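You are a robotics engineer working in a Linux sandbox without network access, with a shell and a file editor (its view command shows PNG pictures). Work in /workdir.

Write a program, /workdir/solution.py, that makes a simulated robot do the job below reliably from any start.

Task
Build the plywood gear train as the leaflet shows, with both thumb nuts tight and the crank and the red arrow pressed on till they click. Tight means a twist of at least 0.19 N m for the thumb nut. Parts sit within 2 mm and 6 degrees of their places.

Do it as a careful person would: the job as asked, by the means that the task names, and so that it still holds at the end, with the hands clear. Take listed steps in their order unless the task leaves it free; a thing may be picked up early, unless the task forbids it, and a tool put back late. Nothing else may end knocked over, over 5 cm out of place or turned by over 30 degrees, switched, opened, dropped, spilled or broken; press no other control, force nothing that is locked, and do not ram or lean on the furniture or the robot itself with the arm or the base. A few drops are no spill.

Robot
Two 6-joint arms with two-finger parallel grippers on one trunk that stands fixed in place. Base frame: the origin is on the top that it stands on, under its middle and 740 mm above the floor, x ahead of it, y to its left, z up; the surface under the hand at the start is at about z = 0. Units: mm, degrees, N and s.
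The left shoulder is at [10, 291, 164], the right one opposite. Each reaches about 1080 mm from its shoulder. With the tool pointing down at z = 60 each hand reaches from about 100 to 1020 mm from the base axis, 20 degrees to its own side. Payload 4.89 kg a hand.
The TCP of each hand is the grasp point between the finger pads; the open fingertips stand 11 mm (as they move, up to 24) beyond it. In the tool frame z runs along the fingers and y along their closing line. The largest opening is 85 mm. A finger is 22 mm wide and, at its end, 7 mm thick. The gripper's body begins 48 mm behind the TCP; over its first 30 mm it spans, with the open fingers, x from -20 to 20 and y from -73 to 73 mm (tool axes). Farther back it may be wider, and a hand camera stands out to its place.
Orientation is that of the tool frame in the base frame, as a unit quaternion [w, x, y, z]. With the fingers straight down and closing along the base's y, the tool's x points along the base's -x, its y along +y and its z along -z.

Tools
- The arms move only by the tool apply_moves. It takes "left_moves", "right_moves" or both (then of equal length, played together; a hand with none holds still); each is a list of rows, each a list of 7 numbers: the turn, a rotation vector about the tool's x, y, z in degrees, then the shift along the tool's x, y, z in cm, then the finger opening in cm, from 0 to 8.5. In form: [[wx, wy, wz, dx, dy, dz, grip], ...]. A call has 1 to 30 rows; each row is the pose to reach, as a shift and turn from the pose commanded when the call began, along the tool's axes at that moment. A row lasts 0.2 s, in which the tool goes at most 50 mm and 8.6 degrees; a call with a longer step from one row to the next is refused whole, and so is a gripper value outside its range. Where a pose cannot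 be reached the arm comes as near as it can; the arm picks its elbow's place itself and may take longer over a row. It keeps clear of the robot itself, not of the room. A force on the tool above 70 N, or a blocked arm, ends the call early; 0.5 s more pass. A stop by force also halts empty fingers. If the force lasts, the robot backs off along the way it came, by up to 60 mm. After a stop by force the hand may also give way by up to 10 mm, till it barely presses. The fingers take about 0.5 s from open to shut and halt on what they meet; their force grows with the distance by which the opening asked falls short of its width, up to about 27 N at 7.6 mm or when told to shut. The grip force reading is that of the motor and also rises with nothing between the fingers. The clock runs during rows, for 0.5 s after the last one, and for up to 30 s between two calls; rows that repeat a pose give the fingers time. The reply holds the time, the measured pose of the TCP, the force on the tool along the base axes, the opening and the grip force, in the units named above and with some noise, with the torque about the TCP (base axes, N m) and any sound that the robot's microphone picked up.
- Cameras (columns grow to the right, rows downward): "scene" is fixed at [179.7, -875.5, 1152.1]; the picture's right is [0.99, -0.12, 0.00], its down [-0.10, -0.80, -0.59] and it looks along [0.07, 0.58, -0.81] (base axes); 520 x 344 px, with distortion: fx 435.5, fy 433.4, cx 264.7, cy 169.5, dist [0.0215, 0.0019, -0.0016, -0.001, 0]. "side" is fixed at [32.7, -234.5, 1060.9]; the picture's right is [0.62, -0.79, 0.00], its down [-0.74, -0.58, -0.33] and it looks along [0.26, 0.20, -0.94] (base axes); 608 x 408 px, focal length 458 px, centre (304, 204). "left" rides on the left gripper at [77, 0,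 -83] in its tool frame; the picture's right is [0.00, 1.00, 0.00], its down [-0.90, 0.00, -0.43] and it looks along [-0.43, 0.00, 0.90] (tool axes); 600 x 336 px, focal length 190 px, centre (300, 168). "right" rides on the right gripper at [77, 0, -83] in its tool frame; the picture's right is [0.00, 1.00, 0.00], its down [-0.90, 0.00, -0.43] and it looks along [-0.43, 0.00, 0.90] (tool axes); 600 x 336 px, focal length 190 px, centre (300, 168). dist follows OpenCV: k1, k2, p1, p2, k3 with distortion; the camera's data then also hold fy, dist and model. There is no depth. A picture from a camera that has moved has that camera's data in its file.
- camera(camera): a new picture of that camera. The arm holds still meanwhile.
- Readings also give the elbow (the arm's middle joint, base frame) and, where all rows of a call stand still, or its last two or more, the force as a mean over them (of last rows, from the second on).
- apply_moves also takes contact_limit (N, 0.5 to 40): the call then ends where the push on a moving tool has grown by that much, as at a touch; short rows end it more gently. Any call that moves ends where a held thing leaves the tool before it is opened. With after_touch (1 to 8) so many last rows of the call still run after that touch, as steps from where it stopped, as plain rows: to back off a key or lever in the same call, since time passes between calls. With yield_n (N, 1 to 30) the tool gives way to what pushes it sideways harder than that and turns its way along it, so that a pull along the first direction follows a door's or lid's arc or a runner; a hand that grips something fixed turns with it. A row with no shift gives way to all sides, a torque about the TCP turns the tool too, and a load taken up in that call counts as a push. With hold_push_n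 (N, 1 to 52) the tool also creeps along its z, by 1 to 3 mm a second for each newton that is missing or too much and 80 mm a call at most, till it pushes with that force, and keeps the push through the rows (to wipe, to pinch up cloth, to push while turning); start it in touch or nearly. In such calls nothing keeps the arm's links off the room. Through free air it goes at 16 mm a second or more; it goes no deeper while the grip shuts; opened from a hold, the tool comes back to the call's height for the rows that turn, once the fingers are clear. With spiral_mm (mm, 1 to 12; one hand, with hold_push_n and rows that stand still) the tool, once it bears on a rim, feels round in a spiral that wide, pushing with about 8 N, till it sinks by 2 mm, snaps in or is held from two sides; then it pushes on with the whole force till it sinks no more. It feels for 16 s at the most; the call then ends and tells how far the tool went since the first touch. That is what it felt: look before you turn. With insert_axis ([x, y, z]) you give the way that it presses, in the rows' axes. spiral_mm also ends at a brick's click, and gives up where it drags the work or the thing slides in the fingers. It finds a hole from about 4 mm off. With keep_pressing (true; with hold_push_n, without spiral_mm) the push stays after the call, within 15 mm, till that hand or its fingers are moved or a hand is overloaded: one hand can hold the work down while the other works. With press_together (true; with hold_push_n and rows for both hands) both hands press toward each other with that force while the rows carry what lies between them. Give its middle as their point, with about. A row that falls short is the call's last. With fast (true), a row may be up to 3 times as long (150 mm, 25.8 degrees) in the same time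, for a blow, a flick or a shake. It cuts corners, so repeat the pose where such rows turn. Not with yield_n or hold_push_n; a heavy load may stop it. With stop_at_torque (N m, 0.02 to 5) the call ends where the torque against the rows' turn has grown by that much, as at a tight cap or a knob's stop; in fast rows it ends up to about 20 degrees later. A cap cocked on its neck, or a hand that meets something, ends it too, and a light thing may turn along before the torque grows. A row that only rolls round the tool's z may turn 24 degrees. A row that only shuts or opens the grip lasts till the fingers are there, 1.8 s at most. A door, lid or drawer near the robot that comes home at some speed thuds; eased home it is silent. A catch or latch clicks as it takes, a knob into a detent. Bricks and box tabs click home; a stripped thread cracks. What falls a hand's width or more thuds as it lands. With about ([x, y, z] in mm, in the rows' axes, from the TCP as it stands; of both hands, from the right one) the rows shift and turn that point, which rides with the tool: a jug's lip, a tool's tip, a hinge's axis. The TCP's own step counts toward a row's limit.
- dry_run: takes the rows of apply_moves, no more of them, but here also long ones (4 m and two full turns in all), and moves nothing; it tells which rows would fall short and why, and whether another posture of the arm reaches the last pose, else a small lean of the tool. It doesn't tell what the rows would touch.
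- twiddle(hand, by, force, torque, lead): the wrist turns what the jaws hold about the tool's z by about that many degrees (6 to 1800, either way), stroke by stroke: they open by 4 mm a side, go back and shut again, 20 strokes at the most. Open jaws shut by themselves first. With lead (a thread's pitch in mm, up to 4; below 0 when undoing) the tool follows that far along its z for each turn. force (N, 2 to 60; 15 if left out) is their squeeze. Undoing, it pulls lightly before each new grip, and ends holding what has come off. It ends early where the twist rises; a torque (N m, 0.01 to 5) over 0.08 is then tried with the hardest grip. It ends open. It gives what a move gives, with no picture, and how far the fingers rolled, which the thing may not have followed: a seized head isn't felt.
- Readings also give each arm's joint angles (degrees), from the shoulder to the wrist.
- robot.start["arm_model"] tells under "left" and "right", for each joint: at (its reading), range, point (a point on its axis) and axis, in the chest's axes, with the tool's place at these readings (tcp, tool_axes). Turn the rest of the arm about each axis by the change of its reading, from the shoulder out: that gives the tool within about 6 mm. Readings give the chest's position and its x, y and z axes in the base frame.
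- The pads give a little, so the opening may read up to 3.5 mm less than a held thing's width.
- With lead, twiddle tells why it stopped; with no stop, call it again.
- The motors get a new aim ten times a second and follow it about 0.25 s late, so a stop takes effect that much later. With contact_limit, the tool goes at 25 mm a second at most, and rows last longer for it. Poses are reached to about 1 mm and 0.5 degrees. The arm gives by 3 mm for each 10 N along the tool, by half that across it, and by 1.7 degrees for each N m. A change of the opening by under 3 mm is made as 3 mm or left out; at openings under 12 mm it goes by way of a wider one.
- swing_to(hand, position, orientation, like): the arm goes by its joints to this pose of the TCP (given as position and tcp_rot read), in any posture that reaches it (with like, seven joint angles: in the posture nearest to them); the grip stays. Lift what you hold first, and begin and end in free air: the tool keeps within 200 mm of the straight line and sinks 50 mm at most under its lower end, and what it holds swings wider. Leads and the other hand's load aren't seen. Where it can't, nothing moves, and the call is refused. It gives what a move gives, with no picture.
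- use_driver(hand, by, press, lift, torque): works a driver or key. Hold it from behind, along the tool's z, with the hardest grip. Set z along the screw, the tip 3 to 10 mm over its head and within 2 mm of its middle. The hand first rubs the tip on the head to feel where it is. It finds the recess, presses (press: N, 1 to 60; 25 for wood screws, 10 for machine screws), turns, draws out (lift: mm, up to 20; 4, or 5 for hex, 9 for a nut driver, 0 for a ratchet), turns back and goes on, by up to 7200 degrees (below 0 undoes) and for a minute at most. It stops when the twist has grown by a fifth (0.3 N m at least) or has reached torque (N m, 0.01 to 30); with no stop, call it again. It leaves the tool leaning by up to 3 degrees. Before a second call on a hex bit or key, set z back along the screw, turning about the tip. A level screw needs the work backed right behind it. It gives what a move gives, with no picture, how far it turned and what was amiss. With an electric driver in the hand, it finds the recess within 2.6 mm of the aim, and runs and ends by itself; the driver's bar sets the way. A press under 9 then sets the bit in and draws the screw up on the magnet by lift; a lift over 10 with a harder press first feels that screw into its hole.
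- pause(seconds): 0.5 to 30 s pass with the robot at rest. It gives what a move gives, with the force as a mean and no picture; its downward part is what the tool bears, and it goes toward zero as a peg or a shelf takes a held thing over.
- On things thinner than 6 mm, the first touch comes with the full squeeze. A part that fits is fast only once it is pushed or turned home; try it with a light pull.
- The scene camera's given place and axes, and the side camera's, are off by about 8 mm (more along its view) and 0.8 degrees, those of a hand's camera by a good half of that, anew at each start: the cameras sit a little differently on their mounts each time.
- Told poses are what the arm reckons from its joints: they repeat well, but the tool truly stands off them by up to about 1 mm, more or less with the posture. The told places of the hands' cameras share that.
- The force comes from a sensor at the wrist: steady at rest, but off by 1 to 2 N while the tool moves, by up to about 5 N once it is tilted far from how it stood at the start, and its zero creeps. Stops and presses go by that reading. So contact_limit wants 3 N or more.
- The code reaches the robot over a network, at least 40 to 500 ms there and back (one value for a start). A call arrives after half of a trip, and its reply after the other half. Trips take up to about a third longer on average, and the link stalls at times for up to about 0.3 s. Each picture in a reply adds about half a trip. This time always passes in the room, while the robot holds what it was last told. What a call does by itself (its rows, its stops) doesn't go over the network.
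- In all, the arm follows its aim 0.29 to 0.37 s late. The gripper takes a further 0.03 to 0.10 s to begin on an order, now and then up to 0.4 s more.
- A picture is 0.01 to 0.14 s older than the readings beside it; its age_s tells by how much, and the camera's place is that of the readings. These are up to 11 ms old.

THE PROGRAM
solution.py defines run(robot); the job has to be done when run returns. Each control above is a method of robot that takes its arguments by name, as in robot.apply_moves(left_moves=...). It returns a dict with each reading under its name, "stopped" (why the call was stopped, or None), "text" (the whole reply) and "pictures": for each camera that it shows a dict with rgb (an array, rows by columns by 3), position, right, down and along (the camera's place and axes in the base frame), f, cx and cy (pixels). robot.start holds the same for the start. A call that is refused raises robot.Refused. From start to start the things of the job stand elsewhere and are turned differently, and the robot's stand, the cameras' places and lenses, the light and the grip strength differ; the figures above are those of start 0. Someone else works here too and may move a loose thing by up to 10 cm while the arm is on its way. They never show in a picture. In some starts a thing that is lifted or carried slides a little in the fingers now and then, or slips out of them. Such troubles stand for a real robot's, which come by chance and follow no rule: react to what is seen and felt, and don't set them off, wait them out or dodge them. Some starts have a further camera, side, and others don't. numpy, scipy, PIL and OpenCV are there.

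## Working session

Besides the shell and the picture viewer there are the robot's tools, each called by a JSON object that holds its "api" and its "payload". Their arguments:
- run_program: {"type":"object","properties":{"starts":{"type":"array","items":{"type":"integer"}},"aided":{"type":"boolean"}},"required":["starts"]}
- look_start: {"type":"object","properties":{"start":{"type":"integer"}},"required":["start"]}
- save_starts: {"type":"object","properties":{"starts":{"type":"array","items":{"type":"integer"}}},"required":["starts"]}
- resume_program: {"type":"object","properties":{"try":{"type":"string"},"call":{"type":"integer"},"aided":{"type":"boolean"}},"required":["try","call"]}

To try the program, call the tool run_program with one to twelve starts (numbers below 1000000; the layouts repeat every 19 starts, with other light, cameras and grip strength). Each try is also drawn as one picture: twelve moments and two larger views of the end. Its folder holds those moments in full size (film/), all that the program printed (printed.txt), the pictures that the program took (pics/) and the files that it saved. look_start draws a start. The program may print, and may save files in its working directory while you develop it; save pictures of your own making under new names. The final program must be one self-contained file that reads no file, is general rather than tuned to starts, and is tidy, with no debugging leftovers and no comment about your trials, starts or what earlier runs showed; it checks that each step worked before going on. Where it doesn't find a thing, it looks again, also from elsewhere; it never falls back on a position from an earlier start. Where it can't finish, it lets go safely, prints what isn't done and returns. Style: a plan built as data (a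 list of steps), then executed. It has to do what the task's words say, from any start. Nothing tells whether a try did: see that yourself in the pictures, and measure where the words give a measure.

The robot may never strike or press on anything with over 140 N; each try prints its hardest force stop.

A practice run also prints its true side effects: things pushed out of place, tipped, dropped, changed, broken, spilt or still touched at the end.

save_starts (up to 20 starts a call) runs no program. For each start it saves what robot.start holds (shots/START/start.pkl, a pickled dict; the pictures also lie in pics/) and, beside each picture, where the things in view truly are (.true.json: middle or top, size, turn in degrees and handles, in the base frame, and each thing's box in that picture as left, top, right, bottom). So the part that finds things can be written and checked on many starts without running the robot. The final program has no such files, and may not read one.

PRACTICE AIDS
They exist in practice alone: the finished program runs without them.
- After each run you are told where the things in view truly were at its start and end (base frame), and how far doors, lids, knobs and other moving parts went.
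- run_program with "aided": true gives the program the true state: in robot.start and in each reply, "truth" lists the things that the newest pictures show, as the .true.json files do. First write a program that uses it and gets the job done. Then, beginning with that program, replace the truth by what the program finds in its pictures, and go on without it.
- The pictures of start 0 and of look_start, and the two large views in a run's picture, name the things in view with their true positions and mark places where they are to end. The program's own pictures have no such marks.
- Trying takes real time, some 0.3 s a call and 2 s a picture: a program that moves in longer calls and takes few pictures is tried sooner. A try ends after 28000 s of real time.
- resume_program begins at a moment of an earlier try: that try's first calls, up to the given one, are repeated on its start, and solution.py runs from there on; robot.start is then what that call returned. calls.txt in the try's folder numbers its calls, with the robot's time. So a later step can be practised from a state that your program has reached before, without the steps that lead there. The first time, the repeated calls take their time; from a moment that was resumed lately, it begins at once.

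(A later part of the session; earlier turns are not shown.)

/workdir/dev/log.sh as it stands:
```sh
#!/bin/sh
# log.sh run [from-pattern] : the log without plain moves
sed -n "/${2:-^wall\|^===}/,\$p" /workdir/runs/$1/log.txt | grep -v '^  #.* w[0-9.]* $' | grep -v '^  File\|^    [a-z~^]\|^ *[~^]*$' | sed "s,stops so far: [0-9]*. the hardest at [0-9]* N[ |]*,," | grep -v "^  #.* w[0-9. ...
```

{"api": "run_program", "payload": {"starts": [240,241,242,243,244,247,249,251,254,255,256,257], "aided": true}}

```text
start 240: the program ran to its end; ended at 1865 s after 814 calls; force stops 0; side effects: none; picture: runs/037_start240/film.png
truly, at the start (base frame, mm): gear train base middle [321.0, -31.0, 37.0], turned -154.0 degrees; drive pinion middle [382.0, 398.0, 34.0], turned -96.0 degrees; double gear middle [354.0, 194.0, 24.0], turned -6.0 degrees; double gear middle [232.0, 387.0, 17.0], turned -113.0 degrees; output gear middle [258.0, 170.0, 41.0], turned -78.0 degrees; short spacer middle [404.0, 270.0, 5.0], turned 23.0 degrees; tall spacer middle [298.0, 275.0, 25.0], turned 8.0 degrees; pillar sleeve middle [431.0, -357.0, 18.0], turned 148.0 degrees; pillar sleeve middle [334.0, -377.0, 34.0], turned 76.0 degrees; bridge plate middle [374.0, -380.0, 28.0], turned -92.0 degrees; thumb nut middle [211.0, -426.0, 12.0], turned 62.0 degrees; thumb nut middle [220.0, -185.0, 6.0], turned -50.0 degrees; crank middle [277.0, -365.0, 27.0], turned 18.0 degrees; arrow middle [440.0, -204.0, 6.0], turned 118.0 degrees; gear train leaflet middle [602.0, -36.0, 133.0], turned -85.0 degrees; bridge parts board middle [312.0, -378.0, 13.0], turned -92.0 degrees
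truly, at the end (base frame, mm): gear train base middle [320.0, -32.0, 37.0], turned -154.0 degrees; drive pinion middle [377.0, -3.0, 56.0], turned -154.0 degrees; double gear middle [339.0, -22.0, 30.0], turned -156.0 degrees; double gear middle [301.0, -41.0, 39.0], turned 31.0 degrees; output gear middle [263.0, -60.0, 65.0], turned -155.0 degrees; tall spacer middle [263.0, -60.0, 31.0], turned -28.0 degrees; pillar sleeve middle [420.0, 18.0, 38.0], turned -163.0 degrees; pillar sleeve middle [219.0, -82.0, 38.0], turned 94.0 degrees; bridge plate middle [320.0, -31.0, 59.0], turned 26.0 degrees; thumb nut middle [220.0, -82.0, 68.0], turned 169.0 degrees; thumb nut middle [420.0, 18.0, 68.0], turned 168.0 degrees; crank middle [372.0, 8.0, 91.0], turned -154.0 degrees; arrow middle [258.0, -50.0, 86.0], turned -155.0 degrees; bridge parts board middle [312.0, -378.0, 13.0], turned -92.0 degrees; gear parts board middle [302.0, 247.0, 8.0], turned -85.0 degrees
['step 12 '] ['#496 no thumb nut is to be seen', '#557 no thumb nut is to be seen'] ['The gear train is built.', 'END clock 1864.8 cpu 158 MB 356']

start 241: the program ran to its end; ended at 1381 s after 566 calls; force stops 0; side effects: none; picture: runs/037_start241/film.png
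truly, at the start (base frame, mm): gear train base middle [320.0, 95.0, 37.0], turned -90.0 degrees; drive pinion middle [438.0, 544.0, 34.0], turned -117.0 degrees; double gear middle [364.0, 400.0, 24.0], turned -77.0 degrees; double gear middle [351.0, 558.0, 8.0], turned 98.0 degrees; output gear middle [210.0, 215.0, 25.0], turned -138.0 degrees; short spacer middle [397.0, 297.0, 21.0], turned 27.0 degrees; tall spacer middle [275.0, 387.0, 25.0], turned -88.0 degrees; pillar sleeve middle [250.0, -189.0, 34.0], turned 131.0 degrees; pillar sleeve middle [309.0, -146.0, 34.0], turned -87.0 degrees; bridge plate middle [372.0, -194.0, 28.0], turned -87.0 degrees; thumb nut middle [283.0, -390.0, 6.0], turned -24.0 degrees; thumb nut middle [183.0, -160.0, 6.0], turned -156.0 degrees; crank middle [282.0, -236.0, 27.0], turned -57.0 degrees; arrow middle [414.0, -10.0, 6.0], turned -80.0 degrees; gear train leaflet middle [581.0, 140.0, 133.0], turned -89.0 degrees; gear parts board middle [320.0, 390.0, 8.0], turned -90.0 degrees
truly, at the end (base frame, mm): gear train base middle [317.0, 95.0, 37.0], turned -90.0 degrees; drive pinion middle [317.0, 159.0, 56.0], turned 94.0 degrees; double gear middle [317.0, 116.0, 30.0], turned -94.0 degrees; double gear middle [317.0, 74.0, 39.0], turned -88.0 degrees; output gear middle [317.0, 31.0, 65.0], turned -91.0 degrees; short spacer middle [317.0, 74.0, 27.0], turned 25.0 degrees; tall spacer middle [317.0, 31.0, 31.0], turned -73.0 degrees; pillar sleeve middle [317.0, -17.0, 38.0], turned -36.0 degrees; pillar sleeve middle [317.0, 207.0, 38.0], turned 23.0 degrees; bridge plate middle [317.0, 95.0, 59.0], turned 90.0 degrees; thumb nut middle [318.0, -17.0, 68.0], turned 92.0 degrees; thumb nut middle [317.0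, 207.0, 68.0], turned 62.0 degrees; crank middle [305.0, 158.0, 91.0], turned -87.0 degrees; arrow middle [306.0, 31.0, 86.0], turned -90.0 degrees; gear parts board middle [320.0, 390.0, 8.0], turned -90.0 degrees; bridge parts board middle [310.0, -198.0, 13.0], turned -87.0 degrees
['step 12 '] [] ['The gear train is built.', 'END clock 1381.0 cpu 81 MB 347']

start 242: the program ran to its end; ended at 1490 s after 629 calls; force stops 0; side effects: none; picture: runs/037_start242/film.png
truly, at the start (base frame, mm): gear train base middle [281.0, -86.0, 37.0], turned -7.0 degrees; drive pinion middle [478.0, 236.0, 34.0], turned 170.0 degrees; double gear middle [308.0, 198.0, 24.0], turned 85.0 degrees; double gear middle [186.0, 55.0, 8.0], turned 53.0 degrees; output gear middle [153.0, 323.0, 25.0], turned 159.0 degrees; short spacer middle [222.0, 242.0, 21.0], turned 112.0 degrees; tall spacer middle [272.0, 286.0, 25.0], turned -161.0 degrees; pillar sleeve middle [448.0, -435.0, 18.0], turned -55.0 degrees; pillar sleeve middle [325.0, -316.0, 34.0], turned 6.0 degrees; bridge plate middle [368.0, -323.0, 28.0], turned -92.0 degrees; thumb nut middle [445.0, -267.0, 6.0], turned -138.0 degrees; thumb nut middle [190.0, -242.0, 6.0], turned 148.0 degrees; crank middle [274.0, -355.0, 27.0], turned -62.0 degrees; arrow middle [243.0, -441.0, 22.0], turned 103.0 degrees; gear train leaflet middle [601.0, -94.0, 133.0], turned -91.0 degrees; gear parts board middle [308.0, 259.0, 8.0], turned -73.0 degrees
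truly, at the end (base frame, mm): gear train base middle [280.0, -90.0, 37.0], turned -5.0 degrees; drive pinion middle [216.0, -83.0, 56.0], turned -5.0 degrees; double gear middle [301.0, -92.0, 39.0], turned 175.0 degrees; double gear middle [258.0, -88.0, 30.0], turned 176.0 degrees; output gear middle [343.0, -96.0, 65.0], turned -7.0 degrees; short spacer middle [301.0, -92.0, 27.0], turned 60.0 degrees; tall spacer middle [343.0, -96.0, 31.0], turned -98.0 degrees; pillar sleeve middle [391.0, -101.0, 38.0], turned -119.0 degrees; pillar sleeve middle [168.0, -79.0, 38.0], turned 107.0 degrees; bridge plate middle [280.0, -90.0, 59.0], turned 174.0 degrees; thumb nut middle [168.0, -79.0, 68.0], turned 86.0 degrees; thumb nut middle [391.0, -100.0, 68.0], turned -171.0 degrees; crank middle [215.0, -95.0, 91.0], turned -5.0 degrees; arrow middle [342.0, -107.0, 86.0], turned -6.0 degrees; gear parts board middle [308.0, 259.0, 8.0], turned -73.0 degrees; bridge parts board middle [306.0, -320.0, 13.0], turned -92.0 degrees
['step 12 '] ['#426 the thumb nut seems to have moved'] ['The gear train is built.', 'END clock 1490.2 cpu 86 MB 349']

start 243: the program ran to its end; ended at 1342 s after 577 calls; force stops 0; side effects: none; picture: runs/037_start243/film.png
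truly, at the start (base frame, mm): gear train base middle [311.0, 139.0, 37.0], turned -97.0 degrees; drive pinion middle [155.0, 544.0, 11.0], turned -88.0 degrees; double gear middle [364.0, 450.0, 24.0], turned -77.0 degrees; double gear middle [180.0, 290.0, 8.0], turned 85.0 degrees; output gear middle [305.0, 349.0, 41.0], turned 33.0 degrees; short spacer middle [357.0, 583.0, 5.0], turned -24.0 degrees; tall spacer middle [297.0, 467.0, 25.0], turned -124.0 degrees; pillar sleeve middle [452.0, -228.0, 18.0], turned -74.0 degrees; pillar sleeve middle [318.0, -108.0, 34.0], turned -92.0 degrees; bridge plate middle [377.0, -162.0, 28.0], turned -92.0 degrees; thumb nut middle [318.0, -67.0, 22.0], turned 167.0 degrees; thumb nut middle [215.0, -165.0, 11.0], turned 112.0 degrees; crank middle [318.0, -204.0, 27.0], turned -58.0 degrees; arrow middle [432.0, -100.0, 6.0], turned 46.0 degrees; gear train leaflet middle [603.0, 127.0, 133.0], turned -94.0 degrees; bridge parts board middle [315.0, -160.0, 13.0], turned -92.0 degrees
truly, at the end (base frame, mm): gear train base middle [308.0, 139.0, 37.0], turned -96.0 degrees; drive pinion middle [315.0, 202.0, 56.0], turned 84.0 degrees; double gear middle [306.0, 118.0, 39.0], turned -96.0 degrees; double gear middle [311.0, 160.0, 30.0], turned 86.0 degrees; output gear middle [301.0, 76.0, 65.0], turned 82.0 degrees; short spacer middle [306.0, 118.0, 27.0], turned 146.0 degrees; pillar sleeve middle [295.0, 28.0, 38.0], turned -13.0 degrees; pillar sleeve middle [320.0, 250.0, 38.0], turned 164.0 degrees; bridge plate middle [308.0, 139.0, 59.0], turned 84.0 degrees; thumb nut middle [321.0, 250.0, 68.0], turned 28.0 degrees; thumb nut middle [296.0, 28.0, 68.0], turned 172.0 degrees; crank middle [303.0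, 204.0, 91.0], turned -96.0 degrees; arrow middle [290.0, 77.0, 86.0], turned -98.0 degrees; gear parts board middle [320.0, 440.0, 8.0], turned -90.0 degrees; bridge parts board middle [315.0, -160.0, 13.0], turned -92.0 degrees
['step 12 '] ['#244 the double gear slipped out of the fingers'] ['The gear train is built.', 'END clock 1341.5 cpu 69 MB 342']

start 244: the program ran to its end; ended at 1336 s after 568 calls; force stops 0; side effects: none; picture: runs/037_start244/film.png
truly, at the start (base frame, mm): gear train base middle [324.0, 62.0, 37.0], turned -2.0 degrees; drive pinion middle [250.0, 165.0, 34.0], turned -178.0 degrees; double gear middle [346.0, 356.0, 24.0], turned -81.0 degrees; double gear middle [180.0, 364.0, 8.0], turned 55.0 degrees; output gear middle [380.0, 245.0, 41.0], turned -161.0 degrees; short spacer middle [465.0, 427.0, 5.0], turned -157.0 degrees; tall spacer middle [274.0, 365.0, 25.0], turned 180.0 degrees; pillar sleeve middle [370.0, -50.0, 18.0], turned 12.0 degrees; pillar sleeve middle [315.0, -241.0, 34.0], turned -59.0 degrees; bridge plate middle [361.0, -269.0, 28.0], turned -90.0 degrees; thumb nut middle [172.0, -120.0, 6.0], turned 4.0 degrees; thumb nut middle [431.0, -238.0, 6.0], turned 5.0 degrees; crank middle [296.0, -280.0, 27.0], turned -83.0 degrees; arrow middle [307.0, -143.0, 22.0], turned -156.0 degrees; gear train leaflet middle [612.0, 96.0, 133.0], turned -90.0 degrees; bridge parts board middle [299.0, -269.0, 13.0], turned -90.0 degrees
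truly, at the end (base frame, mm): gear train base middle [323.0, 59.0, 37.0], turned -2.0 degrees; drive pinion middle [260.0, 62.0, 56.0], turned 177.0 degrees; double gear middle [302.0, 60.0, 30.0], turned 176.0 degrees; double gear middle [344.0, 58.0, 39.0], turned -179.0 degrees; output gear middle [387.0, 57.0, 65.0], turned 178.0 degrees; pillar sleeve middle [211.0, 64.0, 38.0], turned -114.0 degrees; pillar sleeve middle [435.0, 55.0, 38.0], turned -157.0 degrees; bridge plate middle [323.0, 60.0, 59.0], turned -2.0 degrees; thumb nut middle [212.0, 64.0, 68.0], turned -32.0 degrees; thumb nut middle [435.0, 55.0, 68.0], turned 44.0 degrees; crank middle [259.0, 50.0, 91.0], turned -3.0 degrees; arrow middle [387.0, 46.0, 86.0], turned -2.0 degrees; gear parts board middle [302.0, 348.0, 8.0], turned -94.0 degrees; bridge parts board middle [299.0, -269.0, 13.0], turned -90.0 degrees
['step 12 '] ['#87 the fingers did not close on the short spacer as they shou', '#411 the thumb nut slipped out of the fingers'] ['The gear train is built.', 'END clock 1336.0 cpu 63 MB 353']

start 247: the program ran to its end; ended at 1309 s after 573 calls; force stops 0; side effects: none; picture: runs/037_start247/film.png
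truly, at the start (base frame, mm): gear train base middle [287.0, -39.0, 37.0], turned 170.0 degrees; drive pinion middle [475.0, 195.0, 34.0], turned 13.0 degrees; double gear middle [360.0, 255.0, 24.0], turned -25.0 degrees; double gear middle [391.0, 140.0, 24.0], turned 80.0 degrees; output gear middle [177.0, 340.0, 25.0], turned -135.0 degrees; tall spacer middle [295.0, 263.0, 25.0], turned -92.0 degrees; pillar sleeve middle [192.0, -252.0, 18.0], turned -161.0 degrees; pillar sleeve middle [319.0, -353.0, 34.0], turned 39.0 degrees; bridge plate middle [409.0, -360.0, 28.0], turned -83.0 degrees; thumb nut middle [204.0, -346.0, 6.0], turned -175.0 degrees; thumb nut middle [240.0, -482.0, 6.0], turned 131.0 degrees; crank middle [325.0, -403.0, 27.0], turned 46.0 degrees; arrow middle [248.0, -205.0, 6.0], turned 107.0 degrees; gear train leaflet middle [576.0, -71.0, 133.0], turned -88.0 degrees; bridge parts board middle [347.0, -367.0, 13.0], turned -83.0 degrees; gear parts board middle [340.0, 239.0, 8.0], turned -92.0 degrees
truly, at the end (base frame, mm): gear train base middle [286.0, -42.0, 37.0], turned 170.0 degrees; drive pinion middle [349.0, -52.0, 56.0], turned 167.0 degrees; double gear middle [265.0, -38.0, 39.0], turned 169.0 degrees; double gear middle [307.0, -45.0, 30.0], turned -5.0 degrees; output gear middle [223.0, -31.0, 65.0], turned 169.0 degrees; tall spacer middle [223.0, -31.0, 31.0], turned -26.0 degrees; pillar sleeve middle [396.0, -60.0, 38.0], turned 151.0 degrees; pillar sleeve middle [175.0, -23.0, 38.0], turned 147.0 degrees; bridge plate middle [286.0, -41.0, 59.0], turned 170.0 degrees; thumb nut middle [396.0, -60.0, 68.0], turned 153.0 degrees; crank middle [351.0, -40.0, 91.0], turned 169.0 degrees; arrow middle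 [225.0, -20.0, 86.0], turned 170.0 degrees; bridge parts board middle [347.0, -367.0, 13.0], turned -83.0 degrees; gear parts board middle [340.0, 239.0, 8.0], turned -92.0 degrees
['step 12 '] [] ['The gear train is built.', 'END clock 1309.3 cpu 87 MB 354']

start 249: the program ran to its end; ended at 1342 s after 567 calls; force stops 0; side effects: none; picture: runs/037_start249/film.png
truly, at the start (base frame, mm): gear train base middle [231.0, 34.0, 37.0], turned 176.0 degrees; drive pinion middle [145.0, 263.0, 34.0], turned 88.0 degrees; double gear middle [315.0, 345.0, 24.0], turned -78.0 degrees; double gear middle [400.0, 311.0, 8.0], turned 18.0 degrees; output gear middle [327.0, 530.0, 25.0], turned -24.0 degrees; short spacer middle [164.0, 494.0, 5.0], turned 60.0 degrees; tall spacer middle [252.0, 367.0, 25.0], turned -138.0 degrees; pillar sleeve middle [137.0, -79.0, 18.0], turned -24.0 degrees; pillar sleeve middle [295.0, -237.0, 34.0], turned -167.0 degrees; bridge plate middle [346.0, -247.0, 28.0], turned -87.0 degrees; thumb nut middle [357.0, -76.0, 6.0], turned 39.0 degrees; thumb nut middle [232.0, -101.0, 6.0], turned -169.0 degrees; crank middle [240.0, -210.0, 27.0], turned -133.0 degrees; arrow middle [224.0, -408.0, 6.0], turned -89.0 degrees; gear train leaflet middle [563.0, 1.0, 133.0], turned -91.0 degrees; gear parts board middle [271.0, 336.0, 8.0], turned -91.0 degrees
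truly, at the end (base frame, mm): gear train base middle [230.0, 31.0, 37.0], turned 176.0 degrees; drive pinion middle [294.0, 27.0, 56.0], turned 179.0 degrees; double gear middle [209.0, 32.0, 39.0], turned 176.0 degrees; double gear middle [252.0, 30.0, 30.0], turned -6.0 degrees; output gear middle [167.0, 35.0, 65.0], turned 176.0 degrees; tall spacer middle [167.0, 35.0, 31.0], turned -120.0 degrees; pillar sleeve middle [342.0, 24.0, 38.0], turned -37.0 degrees; pillar sleeve middle [119.0, 39.0, 38.0], turned 63.0 degrees; bridge plate middle [231.0, 31.0, 59.0], turned -4.0 degrees; thumb nut middle [342.0, 24.0, 68.0], turned -117.0 degrees; thumb nut middle [119.0, 39.0, 68.0], turned -94.0 degrees; crank middle [294.0, 39.0, 91.0], turned 178.0 degrees; arrow middle [167.0, 46.0, 86.0], turned 177.0 degrees; gear parts board middle [271.0, 336.0, 8.0], turned -91.0 degrees; bridge parts board middle [284.0, -250.0, 13.0], turned -87.0 degrees
['step 12 '] ['#87 the fingers did not close on the short spacer as they shou'] ['The gear train is built.', 'END clock 1342.3 cpu 63 MB 352']

start 251: the program ran to its end; ended at 1294 s after 548 calls; force stops 0; side effects: none; picture: runs/037_start251/film.png
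truly, at the start (base frame, mm): gear train base middle [327.0, 146.0, 37.0], turned -92.0 degrees; drive pinion middle [445.0, 550.0, 34.0], turned -106.0 degrees; double gear middle [355.0, 445.0, 24.0], turned -74.0 degrees; double gear middle [221.0, 175.0, 8.0], turned -43.0 degrees; output gear middle [224.0, 547.0, 41.0], turned 128.0 degrees; short spacer middle [311.0, 519.0, 21.0], turned 174.0 degrees; tall spacer middle [290.0, 469.0, 25.0], turned -49.0 degrees; pillar sleeve middle [426.0, -81.0, 18.0], turned -149.0 degrees; pillar sleeve middle [290.0, -97.0, 34.0], turned 27.0 degrees; bridge plate middle [368.0, -152.0, 28.0], turned -91.0 degrees; thumb nut middle [322.0, -327.0, 6.0], turned -65.0 degrees; thumb nut middle [200.0, -172.0, 6.0], turned 50.0 degrees; crank middle [291.0, -163.0, 27.0], turned -103.0 degrees; arrow middle [206.0, -59.0, 6.0], turned 163.0 degrees; gear train leaflet middle [589.0, 197.0, 133.0], turned -94.0 degrees; bridge parts board middle [306.0, -151.0, 13.0], turned -91.0 degrees
truly, at the end (base frame, mm): gear train base middle [324.0, 146.0, 37.0], turned -92.0 degrees; drive pinion middle [326.0, 210.0, 56.0], turned -95.0 degrees; double gear middle [323.0, 125.0, 39.0], turned 88.0 degrees; double gear middle [324.0, 168.0, 30.0], turned -88.0 degrees; output gear middle [322.0, 82.0, 65.0], turned -93.0 degrees; short spacer middle [323.0, 125.0, 27.0], turned -35.0 degrees; tall spacer middle [322.0, 83.0, 31.0], turned -42.0 degrees; pillar sleeve middle [328.0, 258.0, 38.0], turned -17.0 degrees; pillar sleeve middle [320.0, 34.0, 38.0], turned 156.0 degrees; bridge plate middle [324.0, 146.0, 59.0], turned -92.0 degrees; thumb nut middle [320.0, 35.0, 68.0], turned -123.0 degrees; thumb nut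 middle [327.0, 258.0, 68.0], turned -47.0 degrees; crank middle [314.0, 211.0, 91.0], turned -94.0 degrees; arrow middle [311.0, 83.0, 86.0], turned -91.0 degrees; gear parts board middle [312.0, 433.0, 8.0], turned -87.0 degrees; bridge parts board middle [307.0, -151.0, 13.0], turned -91.0 degrees
['step 12 '] ['#109 the tall spacer slipped out of the fingers'] ['The gear train is built.', 'END clock 1294.0 cpu 67 MB 349']

start 254: the program ran to its end; ended at 1532 s after 604 calls; force stops 0; side effects: none; picture: runs/037_start254/film.png
truly, at the start (base frame, mm): gear train base middle [292.0, 3.0, 37.0], turned -84.0 degrees; drive pinion middle [187.0, 475.0, 34.0], turned -76.0 degrees; double gear middle [305.0, 341.0, 24.0], turned 14.0 degrees; double gear middle [172.0, -63.0, 8.0], turned 125.0 degrees; output gear middle [160.0, 363.0, 35.0], turned 28.0 degrees; short spacer middle [129.0, 297.0, 5.0], turned -76.0 degrees; tall spacer middle [243.0, 339.0, 25.0], turned 49.0 degrees; pillar sleeve middle [149.0, -298.0, 18.0], turned -29.0 degrees; pillar sleeve middle [288.0, -276.0, 34.0], turned 45.0 degrees; bridge plate middle [332.0, -305.0, 28.0], turned -90.0 degrees; thumb nut middle [391.0, -186.0, 6.0], turned 52.0 degrees; thumb nut middle [239.0, -430.0, 22.0], turned -173.0 degrees; crank middle [234.0, -320.0, 27.0], turned 179.0 degrees; arrow middle [149.0, -348.0, 6.0], turned -161.0 degrees; gear parts board middle [270.0, 290.0, 8.0], turned -90.0 degrees; bridge parts board middle [270.0, -305.0, 13.0], turned -90.0 degrees
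truly, at the end (base frame, mm): gear train base middle [288.0, 2.0, 37.0], turned -85.0 degrees; drive pinion middle [283.0, 65.0, 56.0], turned -89.0 degrees; double gear middle [290.0, -19.0, 39.0], turned 96.0 degrees; double gear middle [286.0, 23.0, 30.0], turned 97.0 degrees; output gear middle [293.0, -62.0, 65.0], turned 92.0 degrees; short spacer middle [290.0, -20.0, 27.0], turned -64.0 degrees; tall spacer middle [293.0, -62.0, 31.0], turned 17.0 degrees; pillar sleeve middle [297.0, -110.0, 38.0], turned -153.0 degrees; pillar sleeve middle [279.0, 113.0, 38.0], turned -63.0 degrees; bridge plate middle [288.0, 2.0, 59.0], turned -85.0 degrees; thumb nut middle [279.0, 113.0, 68.0], turned -39.0 degrees; thumb nut middle [297.0, -110.0, 68.0], turned 143.0 degrees; crank middle [271.0, 65.0, 91.0], turned -88.0 degrees; arrow middle [282.0, -63.0, 86.0], turned -86.0 degrees; gear parts board middle [270.0, 290.0, 8.0], turned -90.0 degrees; bridge parts board middle [270.0, -305.0, 13.0], turned -90.0 degrees
['step 12 '] ['#473 the arrow slipped out of the fingers'] ['The gear train is built.', 'END clock 1532.1 cpu 70 MB 347']

start 255: the program ran to its end; ended at 1345 s after 562 calls; force stops 0; side effects: none; picture: runs/037_start255/film.png
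truly, at the start (base frame, mm): gear train base middle [330.0, -49.0, 37.0], turned -45.0 degrees; drive pinion middle [386.0, 360.0, 50.0], turned -77.0 degrees; double gear middle [367.0, 217.0, 24.0], turned -4.0 degrees; double gear middle [177.0, 278.0, 8.0], turned 61.0 degrees; output gear middle [180.0, 135.0, 25.0], turned -31.0 degrees; short spacer middle [210.0, 385.0, 5.0], turned -171.0 degrees; tall spacer middle [291.0, 264.0, 25.0], turned 134.0 degrees; pillar sleeve middle [171.0, -259.0, 18.0], turned 120.0 degrees; pillar sleeve middle [307.0, -331.0, 34.0], turned 137.0 degrees; bridge plate middle [403.0, -356.0, 28.0], turned -96.0 degrees; thumb nut middle [267.0, -217.0, 22.0], turned 41.0 degrees; thumb nut middle [475.0, -369.0, 6.0], turned -3.0 degrees; crank middle [308.0, -381.0, 27.0], turned -66.0 degrees; arrow middle [299.0, -501.0, 6.0], turned 55.0 degrees; gear train leaflet middle [574.0, -11.0, 133.0], turned -91.0 degrees; gear parts board middle [320.0, 240.0, 8.0], turned -90.0 degrees
truly, at the end (base frame, mm): gear train base middle [328.0, -51.0, 37.0], turned -45.0 degrees; drive pinion middle [283.0, -6.0, 56.0], turned 133.0 degrees; double gear middle [312.0, -36.0, 30.0], turned -47.0 degrees; double gear middle [343.0, -66.0, 39.0], turned 139.0 degrees; output gear middle [373.0, -96.0, 65.0], turned -46.0 degrees; tall spacer middle [373.0, -96.0, 31.0], turned -114.0 degrees; pillar sleeve middle [248.0, 28.0, 38.0], turned -157.0 degrees; pillar sleeve middle [407.0, -130.0, 38.0], turned 160.0 degrees; bridge plate middle [328.0, -51.0, 59.0], turned 135.0 degrees; thumb nut middle [248.0, 28.0, 68.0], turned 180.0 degrees; thumb nut middle [407.0, -130.0, 68.0], turned -167.0 degrees; crank middle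 [274.0, -14.0, 91.0], turned -46.0 degrees; arrow middle [365.0, -104.0, 86.0], turned -47.0 degrees; gear parts board middle [320.0, 240.0, 8.0], turned -90.0 degrees; bridge parts board middle [342.0, -349.0, 13.0], turned -96.0 degrees
['step 12 '] [] ['The gear train is built.', 'END clock 1345.3 cpu 78 MB 352']

start 256: the program ran to its end; ended at 1431 s after 555 calls; force stops 0; side effects: none; picture: runs/037_start256/film.png
truly, at the start (base frame, mm): gear train base middle [314.0, 50.0, 37.0], turned 76.0 degrees; drive pinion middle [277.0, 507.0, 34.0], turned -142.0 degrees; double gear middle [364.0, 350.0, 24.0], turned -77.0 degrees; double gear middle [174.0, 185.0, 8.0], turned -52.0 degrees; output gear middle [197.0, 415.0, 33.0], turned -161.0 degrees; short spacer middle [394.0, 280.0, 21.0], turned 55.0 degrees; tall spacer middle [300.0, 371.0, 25.0], turned 155.0 degrees; pillar sleeve middle [442.0, -191.0, 18.0], turned -38.0 degrees; pillar sleeve middle [322.0, -203.0, 34.0], turned -90.0 degrees; bridge plate middle [382.0, -255.0, 28.0], turned -90.0 degrees; thumb nut middle [261.0, -424.0, 6.0], turned 79.0 degrees; thumb nut middle [198.0, -206.0, 6.0], turned 91.0 degrees; crank middle [290.0, -291.0, 27.0], turned -60.0 degrees; arrow middle [172.0, -90.0, 6.0], turned 88.0 degrees; gear train leaflet middle [608.0, 17.0, 133.0], turned -90.0 degrees; bridge parts board middle [320.0, -255.0, 13.0], turned -90.0 degrees
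truly, at the end (base frame, mm): gear train base middle [313.0, 48.0, 37.0], turned 76.0 degrees; drive pinion middle [298.0, -14.0, 56.0], turned -100.0 degrees; double gear middle [318.0, 68.0, 39.0], turned -103.0 degrees; double gear middle [308.0, 27.0, 30.0], turned 75.0 degrees; output gear middle [329.0, 110.0, 65.0], turned -105.0 degrees; short spacer middle [318.0, 68.0, 27.0], turned -128.0 degrees; tall spacer middle [328.0, 110.0, 31.0], turned 148.0 degrees; pillar sleeve middle [340.0, 157.0, 38.0], turned -173.0 degrees; pillar sleeve middle [286.0, -61.0, 38.0], turned 115.0 degrees; bridge plate middle [313.0, 48.0, 59.0], turned 76.0 degrees; thumb nut middle [340.0, 157.0, 68.0], turned -57.0 degrees; thumb nut middle [286.0, -61.0, 68.0], turned 36.0 degrees; crank middle [310.0, -17.0, 91.0], turned 79.0 degrees; arrow middle [339.0, 107.0, 86.0], turned 76.0 degrees; gear parts board middle [320.0, 340.0, 8.0], turned -90.0 degrees; bridge parts board middle [320.0, -255.0, 13.0], turned -90.0 degrees
['step 12 '] [] ['The gear train is built.', 'END clock 1431.1 cpu 91 MB 346']

start 257: the program ran to its end; ended at 1255 s after 567 calls; force stops 0; side effects: none; picture: runs/037_start257/film.png
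truly, at the start (base frame, mm): gear train base middle [295.0, 71.0, 37.0], turned 33.0 degrees; drive pinion middle [334.0, 234.0, 50.0], turned 69.0 degrees; double gear middle [355.0, 390.0, 24.0], turned -108.0 degrees; double gear middle [168.0, 274.0, 8.0], turned -83.0 degrees; output gear middle [415.0, 252.0, 41.0], turned -64.0 degrees; short spacer middle [196.0, 411.0, 5.0], turned 129.0 degrees; tall spacer middle [311.0, 325.0, 25.0], turned -128.0 degrees; pillar sleeve middle [337.0, -389.0, 34.0], turned 17.0 degrees; pillar sleeve middle [287.0, -227.0, 34.0], turned -83.0 degrees; bridge plate middle [392.0, -270.0, 28.0], turned -89.0 degrees; thumb nut middle [198.0, -139.0, 6.0], turned 92.0 degrees; thumb nut middle [370.0, -86.0, 6.0], turned 36.0 degrees; crank middle [300.0, -308.0, 27.0], turned -59.0 degrees; arrow middle [277.0, -181.0, 22.0], turned 106.0 degrees; gear train leaflet middle [585.0, 99.0, 133.0], turned -85.0 degrees; gear parts board middle [341.0, 338.0, 8.0], turned -91.0 degrees
truly, at the end (base frame, mm): gear train base middle [295.0, 70.0, 37.0], turned 34.0 degrees; drive pinion middle [242.0, 35.0, 56.0], turned 34.0 degrees; double gear middle [313.0, 81.0, 39.0], turned 36.0 degrees; double gear middle [278.0, 58.0, 30.0], turned -150.0 degrees; output gear middle [349.0, 105.0, 65.0], turned -149.0 degrees; short spacer middle [313.0, 81.0, 27.0], turned 175.0 degrees; tall spacer middle [349.0, 105.0, 31.0], turned 161.0 degrees; pillar sleeve middle [202.0, 8.0, 38.0], turned -126.0 degrees; bridge plate middle [295.0, 69.0, 59.0], turned -146.0 degrees; thumb nut middle [202.0, 8.0, 68.0], turned 0.0 degrees; thumb nut middle [389.0, 132.0, 68.0], turned 63.0 degrees; crank middle [249.0, 25.0, 91.0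], turned 33.0 degrees; arrow middle [355.0, 96.0, 86.0], turned 33.0 degrees; gear parts board middle [341.0, 338.0, 8.0], turned -91.0 degrees; bridge parts board middle [330.0, -271.0, 13.0], turned -89.0 degrees
['step 12 '] ['#275 the fingers did not close on the pillar sleeve as they sh'] ['The gear train is built.', 'END clock 1255.0 cpu 68 MB 351']
```

```bash
cd /workdir; for r in runs/037_*; do echo "$(basename $r) $(grep -h INJECTED $r/log.txt | tr '\n' ' ') | $(grep -h '^ shaft' $r/log.txt | sed -E 's/.* (output gear|drive pinion) .*yaw ([-0-9.]+) tilt.*yaw.*/\2/' | tr '\n' ' ') | $(grep -h '^ point' $r/log.txt | awk '{printf "%s %s %s; ",$3,$4,$5}') $(grep -h ' found leaflet' $r/log.txt | sed 's/.*~err//')"; done; sh dev/log.sh 037_start240 "=== step 9 " 260 | grep -v "base sup\|dry_run\|felt" | sed '/=== step 11/q' | cut -c1-330
```

```text
037_start240 INJECTED TURN 8  | -146.7 26.1  | False 0.42 arrow; False 0.43 arrow; False 0.39 crank;  [-0.4  1.5 -1.6] yaw -85 tilt 0
037_start241 INJECTED TURN -13  | -98.2 109.5  | False 0.42 arrow; False 0.43 arrow; False 0.4 crank;  [-0.2 -0.5 -1.6] yaw -89 tilt 0
037_start242 INJECTED TURN 8  | 4.8 -19.5  | False 0.55 arrow; False 0.49 arrow; True 0.52 crank; False 0.52 arrow; False 0.48 crank;  [ 0.  -0.1 -1.6] yaw -91 tilt 0
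037_start243 INJECTED TURN 13  | -84.2 -109.6  | False 0.48 arrow; False 0.48 arrow; False 0.46 crank;  [-0.3  0.5 -1.6] yaw -94 tilt 0
037_start244 INJECTED TURN 8  | -172.7 176.0  | False 0.47 arrow; False 0.44 arrow; False 0.39 crank;  [-0.6 -0.2 -1.6] yaw -90 tilt 0
037_start247 INJECTED TURN 25  | 16.1 -27.5  | False 0.53 arrow; False 0.56 arrow; False 0.44 crank;  [ 0.2 -0.2 -1.6] yaw -88 tilt 0
037_start249 INJECTED TURN -13  | 163.5 6.3  | False 0.44 arrow; False 0.44 arrow; False 0.37 crank;  [ 0.1  1.  -1.6] yaw -91 tilt 0
037_start251 INJECTED TURN 25  | 113.1 73.5  | False 0.47 arrow; False 0.45 arrow; False 0.41 crank;  [-0.4 -0.1 -1.6] yaw -94 tilt 0
037_start254 INJECTED TURN 8  | -77.5 -77.4 84.9  | False 0.4 arrow; False 0.44 arrow; False 0.41 crank;  [ 0.5 -0.8 -1.6] yaw -90 tilt 0
037_start255 INJECTED TURN 13  | -32.4 -47.1  | False 0.43 arrow; False 0.46 arrow; False 0.35 crank;  [-0.2  0.5 -1.6] yaw -91 tilt 0
037_start256 INJECTED TURN -13  | 67.2 -97.1  | False 0.49 arrow; False 0.47 arrow; False 0.46 crank;  [-0.4  0.3 -1.6] yaw -90 tilt 0
037_start257 INJECTED TURN -13  | 23.4 -124.7  | False 0.53 arrow; False 0.53 arrow; True 0.44 crank; False 0.52 arrow; False 0.46 crank;  [-0.7  0.3 -1.6] yaw -85 tilt 0
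=== step 9 the thumb nut tight on the first post call 331 clock 652.0
 hanging 0.07 [418.89  19.37  56.77] yaw 91 tilt 26.9
 stock [('base', [320.0, -31.0, 37.0]), ('leaflet', [602.0, -35.0, 131.0]), ('gear board', [301.0, 246.0, 8.0]), ('bridge board', [312.0, -377.0, 15.0]), ('arrow', [440.0, -203.0, 6.0]), ('crank', [277.0, -365.0, 27.0]), ('thumb nut', [220.0, -185.0, 6.0])]
 spot 391 0.07 thumb nut c[319.85 -30.72   6.  ] yaw -153.7 tilt 0.0 ~err[ 99.9 154.3  -0. ] yaw -50 tilt 0
 spot 394 0.67 thumb nut c[ 219.66 -184.95    6.  ] yaw 35.6 tilt 0.0 ~err[-0.3  0.1 -0. ] yaw -50 tilt 0
 round 4 thumb nut c[ 220.14 -184.98    6.  ] yaw 37.2 tilt 0.0 ~err[0.1 0.  0. ] yaw -50 tilt 0
   sups walk_round [0.64, 0.66, 0.52, 0.44, 0.22] 
 move right direct lean 0/0 worth 1.96 width 25 open 38 daring 0 goal [420.18  18.84  62.  ] tilt 0
   sups seize [0.55, 0.47] 
 load 416 sup 0.36 d [0.1 0.2 0. ] [ 0.  -0.1 -0.1] thumb nut c[420.14  18.99 113.7 ] yaw -93.8 tilt 0.2 ~err[ 0.1 -0.  -0.3] yaw 179 tilt 0
 load 419 sup 0.42 d [ 0.2  0.2 -0. ] [ 0.  -0.5 -0.1] thumb nut c[421.46  18.68  86.4 ] yaw -93.7 tilt 0.3 ~err[ 0.5 -0.3  0.4] yaw 179 tilt 0
  #420 809s  r5 contact=8.0 p[420.9  18.9  93.8] F[-0.3  0.3  1. ] T[-0.05 -0.05  0.  ] w25.9 stopped in row 5 (right hand): TOUCH
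 onpin 423 6.2 thumb nut c[421.7   18.98  74.17] yaw -93.5 tilt 0.2 ~err[ 0.7 -0.   0.2] yaw 179 tilt 0
   sups find_on_pin [0.23, 0.42, 0.42, 0.39] 
 onpin 428 5.5 thumb nut c[420.84  18.84  73.48] yaw -92.6 tilt 0.1 ~err[-0.2 -0.2 -0.5] yaw 179 tilt 0
   sups find_on_pin [0.46, 0.46, 0.46, 0.45] 
  #430 888s twiddle r0 hand=right by=1440.0 torque=0.27 lead=1.0 p[421.   18.5  90.2] F[-1.   0.7  0.3] T[-0.1  -0.14 -0.01] w38.8 fingers rolled: 1210.0 | strokes: 7
  #431 927s twiddle r0 hand=right by=531.91 torque=0.27 lead=1.0 p[421.3  19.2  88.8] F[-0.4  0.1  0.3] T[-0.03 -0.06 -0.02] w38.8 fingers rolled: 532.0 | strokes: 4
  #432 956s twiddle r0 hand=right by=360.0 torque=0.27 lead=1.0 p[421.4  19.2  88. ] F[-0.2  0.5  0.1] T[-0.05 -0.05 -0.02] w38.8 fingers rolled: 360.0 | strokes: 3
  #433 991s twiddle r0 hand=right by=360.0 torque=0.27 lead=0.05 p[421.3  18.8  87.8] F[-0.1  0.5  0.2] T[-0.08 -0.04 -0.03] w39.5 fingers rolled: 201.0 | strokes: 4 | stopped: the twist at the wrist rose to the torque asked for
 onpin 435 -0.0 thumb nut c[421.11  18.9   67.96] yaw -92.8 tilt 0.1 ~err[ 0.1 -0.1 -0. ] yaw 167 tilt 0
   sups find_on_pin [0.32, 0.32, 0.12, 0.11] 
 done None local [ 0.04  0.03 -0.04] spin -0.0 thumb nut c[421.11  18.9   67.96] yaw -92.8 tilt 0.1 ~err[ 0.1 -0.1 -0. ] yaw 167 tilt 0
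=== step 10 the thumb nut tight on the second post call 436 clock 994.6
 hanging 0.01 [219.26 -79.94  60.41] yaw 43 tilt 1.4
 stock [('base', [320.0, -30.0, 37.0]), ('leaflet', [602.0, -35.0, 131.0]), ('gear board', [301.0, 246.0, 8.0]), ('bridge board', [312.0, -377.0, 15.0]), ('arrow', [440.0, -203.0, 6.0]), ('crank', [277.0, -365.0, 27.0])]
 spot 496 0.08 thumb nut c[320.41 -29.66   6.  ] yaw -153.6 tilt 0.0 ~err[-100.6  -48.7  -62. ] yaw 167 tilt 0
TROUBLE #496 no thumb nut is to be seen
the thumb nut tight on the second post: no thumb nut is to be seen
 hanging -0.00 [220.27 -79.65  60.95] yaw -58 tilt 0.9
 stock [('base', [320.0, -30.0, 37.0]), ('leaflet', [602.0, -35.0, 131.0]), ('gear board', [301.0, 246.0, 8.0]), ('bridge board', [312.0, -377.0, 15.0]), ('arrow', [440.0, -203.0, 6.0]), ('crank', [277.0, -365.0, 27.0])]
 spot 557 0.08 thumb nut c[320.16 -30.28   6.  ] yaw -153.8 tilt 0.0 ~err[-100.8  -49.3  -62. ] yaw 167 tilt 0
TROUBLE #557 no thumb nut is to be seen
the thumb nut tight on the second post: no thumb nut is to be seen
 hanging -0.00 [219.5  -79.84  59.92] yaw 154 tilt 0.7
 stock [('base', [320.0, -30.0, 37.0]), ('leaflet', [602.0, -35.0, 131.0]), ('gear board', [301.0, 246.0, 8.0]), ('bridge board', [312.0, -377.0, 15.0]), ('arrow', [440.0, -203.0, 6.0]), ('crank', [277.0, -365.0, 27.0]), ('thumb nut', [358.0, -514.0, 26.0])]
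 spot 623 0.33 thumb nut c[ 369.09 -423.52   28.75] yaw -161.4 tilt 62.2 ~err[158.1   2.5  16.7] yaw 62 tilt 62
 spot 626 0.28 thumb nut c[ 231.02 -424.88   29.05] yaw 133.0 tilt 139.1 ~err[20.   1.1 17. ] yaw 62 tilt 62
 spot 629 0.33 thumb nut c[ 234.48 -380.83   29.27] yaw -49.5 tilt 122.2 ~err[23.5 45.2 17.3] yaw 62 tilt 62
 spot 632 0.29 thumb nut c[ 210.28 -425.79   12.17] yaw -110.5 tilt 42.8 ~err[-0.7  0.2  0.2] yaw 62 tilt 62
 spot 635 0.35 thumb nut c[ 209.97 -425.68   11.47] yaw 24.4 tilt 43.0 ~err[-1.   0.3 -0.5] yaw 62 tilt 62
 spot 645 0.27 thumb nut c[ 211.11 -425.78    9.65] yaw 34.2 tilt 59.6 ~err[ 0.1  0.2 -2.4] yaw 62 tilt 62
 round 4 thumb nut c[ 210.94 -425.69   11.77] yaw 38.4 tilt 62.1 ~err[-0.1  0.3 -0.2] yaw 62 tilt 62
   sups walk_round [0.27, 0.17] 
 move right interim lean 35/60 worth 0.04 width 25 open 33 daring 0 goal [ 290.78 -267.1    20.14] tilt 30
   sups seize [0.25, 0.27] 
 load 656 sup 0.49 d [0.  0.3 0. ] [-0.  -0.4 -1. ] thumb nut c[ 290.11 -270.04  115.33] yaw 124.5 tilt 30.8 ~err[ 0.1 -0.   0.3] yaw 147 tilt 31
  #657 1418s  r30 contact=4 p[ 293.9 -257.6   43.8] F[ 2.5 -1.6  1.2] T[ 0.23  0.12 -0.4 ] w25.2 stopped in row 30 (right hand): TOUCH
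 spot 662 0.68 thumb nut c[ 292.03 -266.9    24.87] yaw 77.8 tilt 13.9 ~err[1.  0.1 2.9] yaw 144 tilt 0
 spot 672 0.62 thumb nut c[ 291.62 -266.54   22.01] yaw 81.7 tilt 0.0 ~err[0.6 0.5 0. ] yaw 144 tilt 0
 round 4 thumb nut c[ 291.62 -266.54   22.01] yaw 81.7 tilt 0.0 ~err[0.6 0.5 0. ] yaw 144 tilt 0
   sups walk_round [0.45, 0.21] 
 move right direct lean 0/0 worth 1.95 width 25 open 38 daring 0 goal [219.98 -79.52  62.  ] tilt 0
   sups seize [0.43, 0.44] 
 load 683 sup 0.4 d [0.2 0.1 0. ] [ 0.  -0.2 -0. ] thumb nut c[219.65 -79.92 114.3 ] yaw 116.2 tilt 0.4 ~err[-0.4  0.1  0.3] yaw -180 tilt 0
 load 686 sup 0.38 d [0.  0.2 0. ] [ 0.  -0.2  0.1] thumb nut c[219.85 -79.3   87.19] yaw 116.1 tilt 0.5 ~err[-0.1  0.7  0.2] yaw -180 tilt 0
  #687 1473s  r5 contact=8.0 p[220.5 -79.4  93.6] F[-0.4 -0.3  0.9] T[ 0.08 -0.08 -0.02] w25.9 stopped in row 5 (right hand): TOUCH
 onpin 690 5.9 thumb nut c[219.72 -79.7   73.88] yaw 116.1 tilt 0.1 ~err[-0.3  0.3 -0.1] yaw -179 tilt 0
   sups find_on_pin [0.23, 0.42, 0.42, 0.42] 
 onpin 695 5.7 thumb nut c[219.8  -79.57  73.7 ] yaw 116.2 tilt 0.0 ~err[-0.2  0.4 -0.3] yaw -179 tilt 0
   sups find_on_pin [0.19, 0.41, 0.41, 0.41] 
  #697 1552s twiddle r0 hand=right by=1440.0 torque=0.27 lead=1.0 p[220.  -80.1  90.9] F[-0.7 -0.2  0.8] T[ 0.   -0.13 -0.03] w38.8 fingers rolled: 1060.0 | strokes: 7
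  #698 1612s twiddle r0 hand=right by=783.76 torque=0.27 lead=1.0 p[220.1 -80.8  87.8] F[-0.3 -0.1  0.7] T[ 0.01 -0.08 -0.04] w38.8 fingers rolled: 784.0 | strokes: 6
  #699 1648s twiddle r0 hand=right by=360.0 torque=0.27 lead=0.05 p[219.7 -81.5  85.3] F[-0.7  0.2  0.9] T[-0.05 -0.14 -0.02] w38.5 fingers rolled: 321.0 | strokes: 5 | stopped: the twist at the wrist rose to the torque asked for
 onpin 701 -0.1 thumb nut c[219.48 -81.49  67.91] yaw 116.5 tilt 0.1 ~err[-0.5  0.5 -0.1] yaw 169 tilt 0
   sups find_on_pin [0.43, 0.43, 0.14, 0.11] 
 done None local [ 0.07  0.08 -0.09] spin -0.2 thumb nut c[219.48 -81.49  67.91] yaw 116.5 tilt 0.1 ~err[-0.5  0.5 -0.1] yaw 169 tilt 0
=== step 11 the arrow pressed on the output gear call 702 clock 1651.5
```

```bash
cd /workdir; ls; wc -l src/*.py; cp -r src src_037 2>/dev/null; ls runs | tail -30
```

```text
dev
pics
runs
shots
solution.py
src
src_017
src_018
src_019
src_029
src_031
src_031b
src_033
src_035
start0
v
   174 src/a_geometry.py
   389 src/b_shapes.py
   175 src/c_arm.py
   231 src/d_vision.py
   204 src/d_vision2.py
   192 src/e_rig.py
   295 src/f_bench.py
   274 src/g_grasps.py
   442 src/h_skills.py
    40 src/i_plan.py
  2416 total
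035_start226
035_start227
035_start228
035_start229
035_start230
035_start231
035_start233
035_start234
035_start239
035_start252
036_start106
036_start132
036_start201
036_start204
036_start211
036_start230
036_start76
036_start93
037_start240
037_start241
037_start242
037_start243
037_start244
037_start247
037_start249
037_start251
037_start254
037_start255
037_start256
037_start257
```

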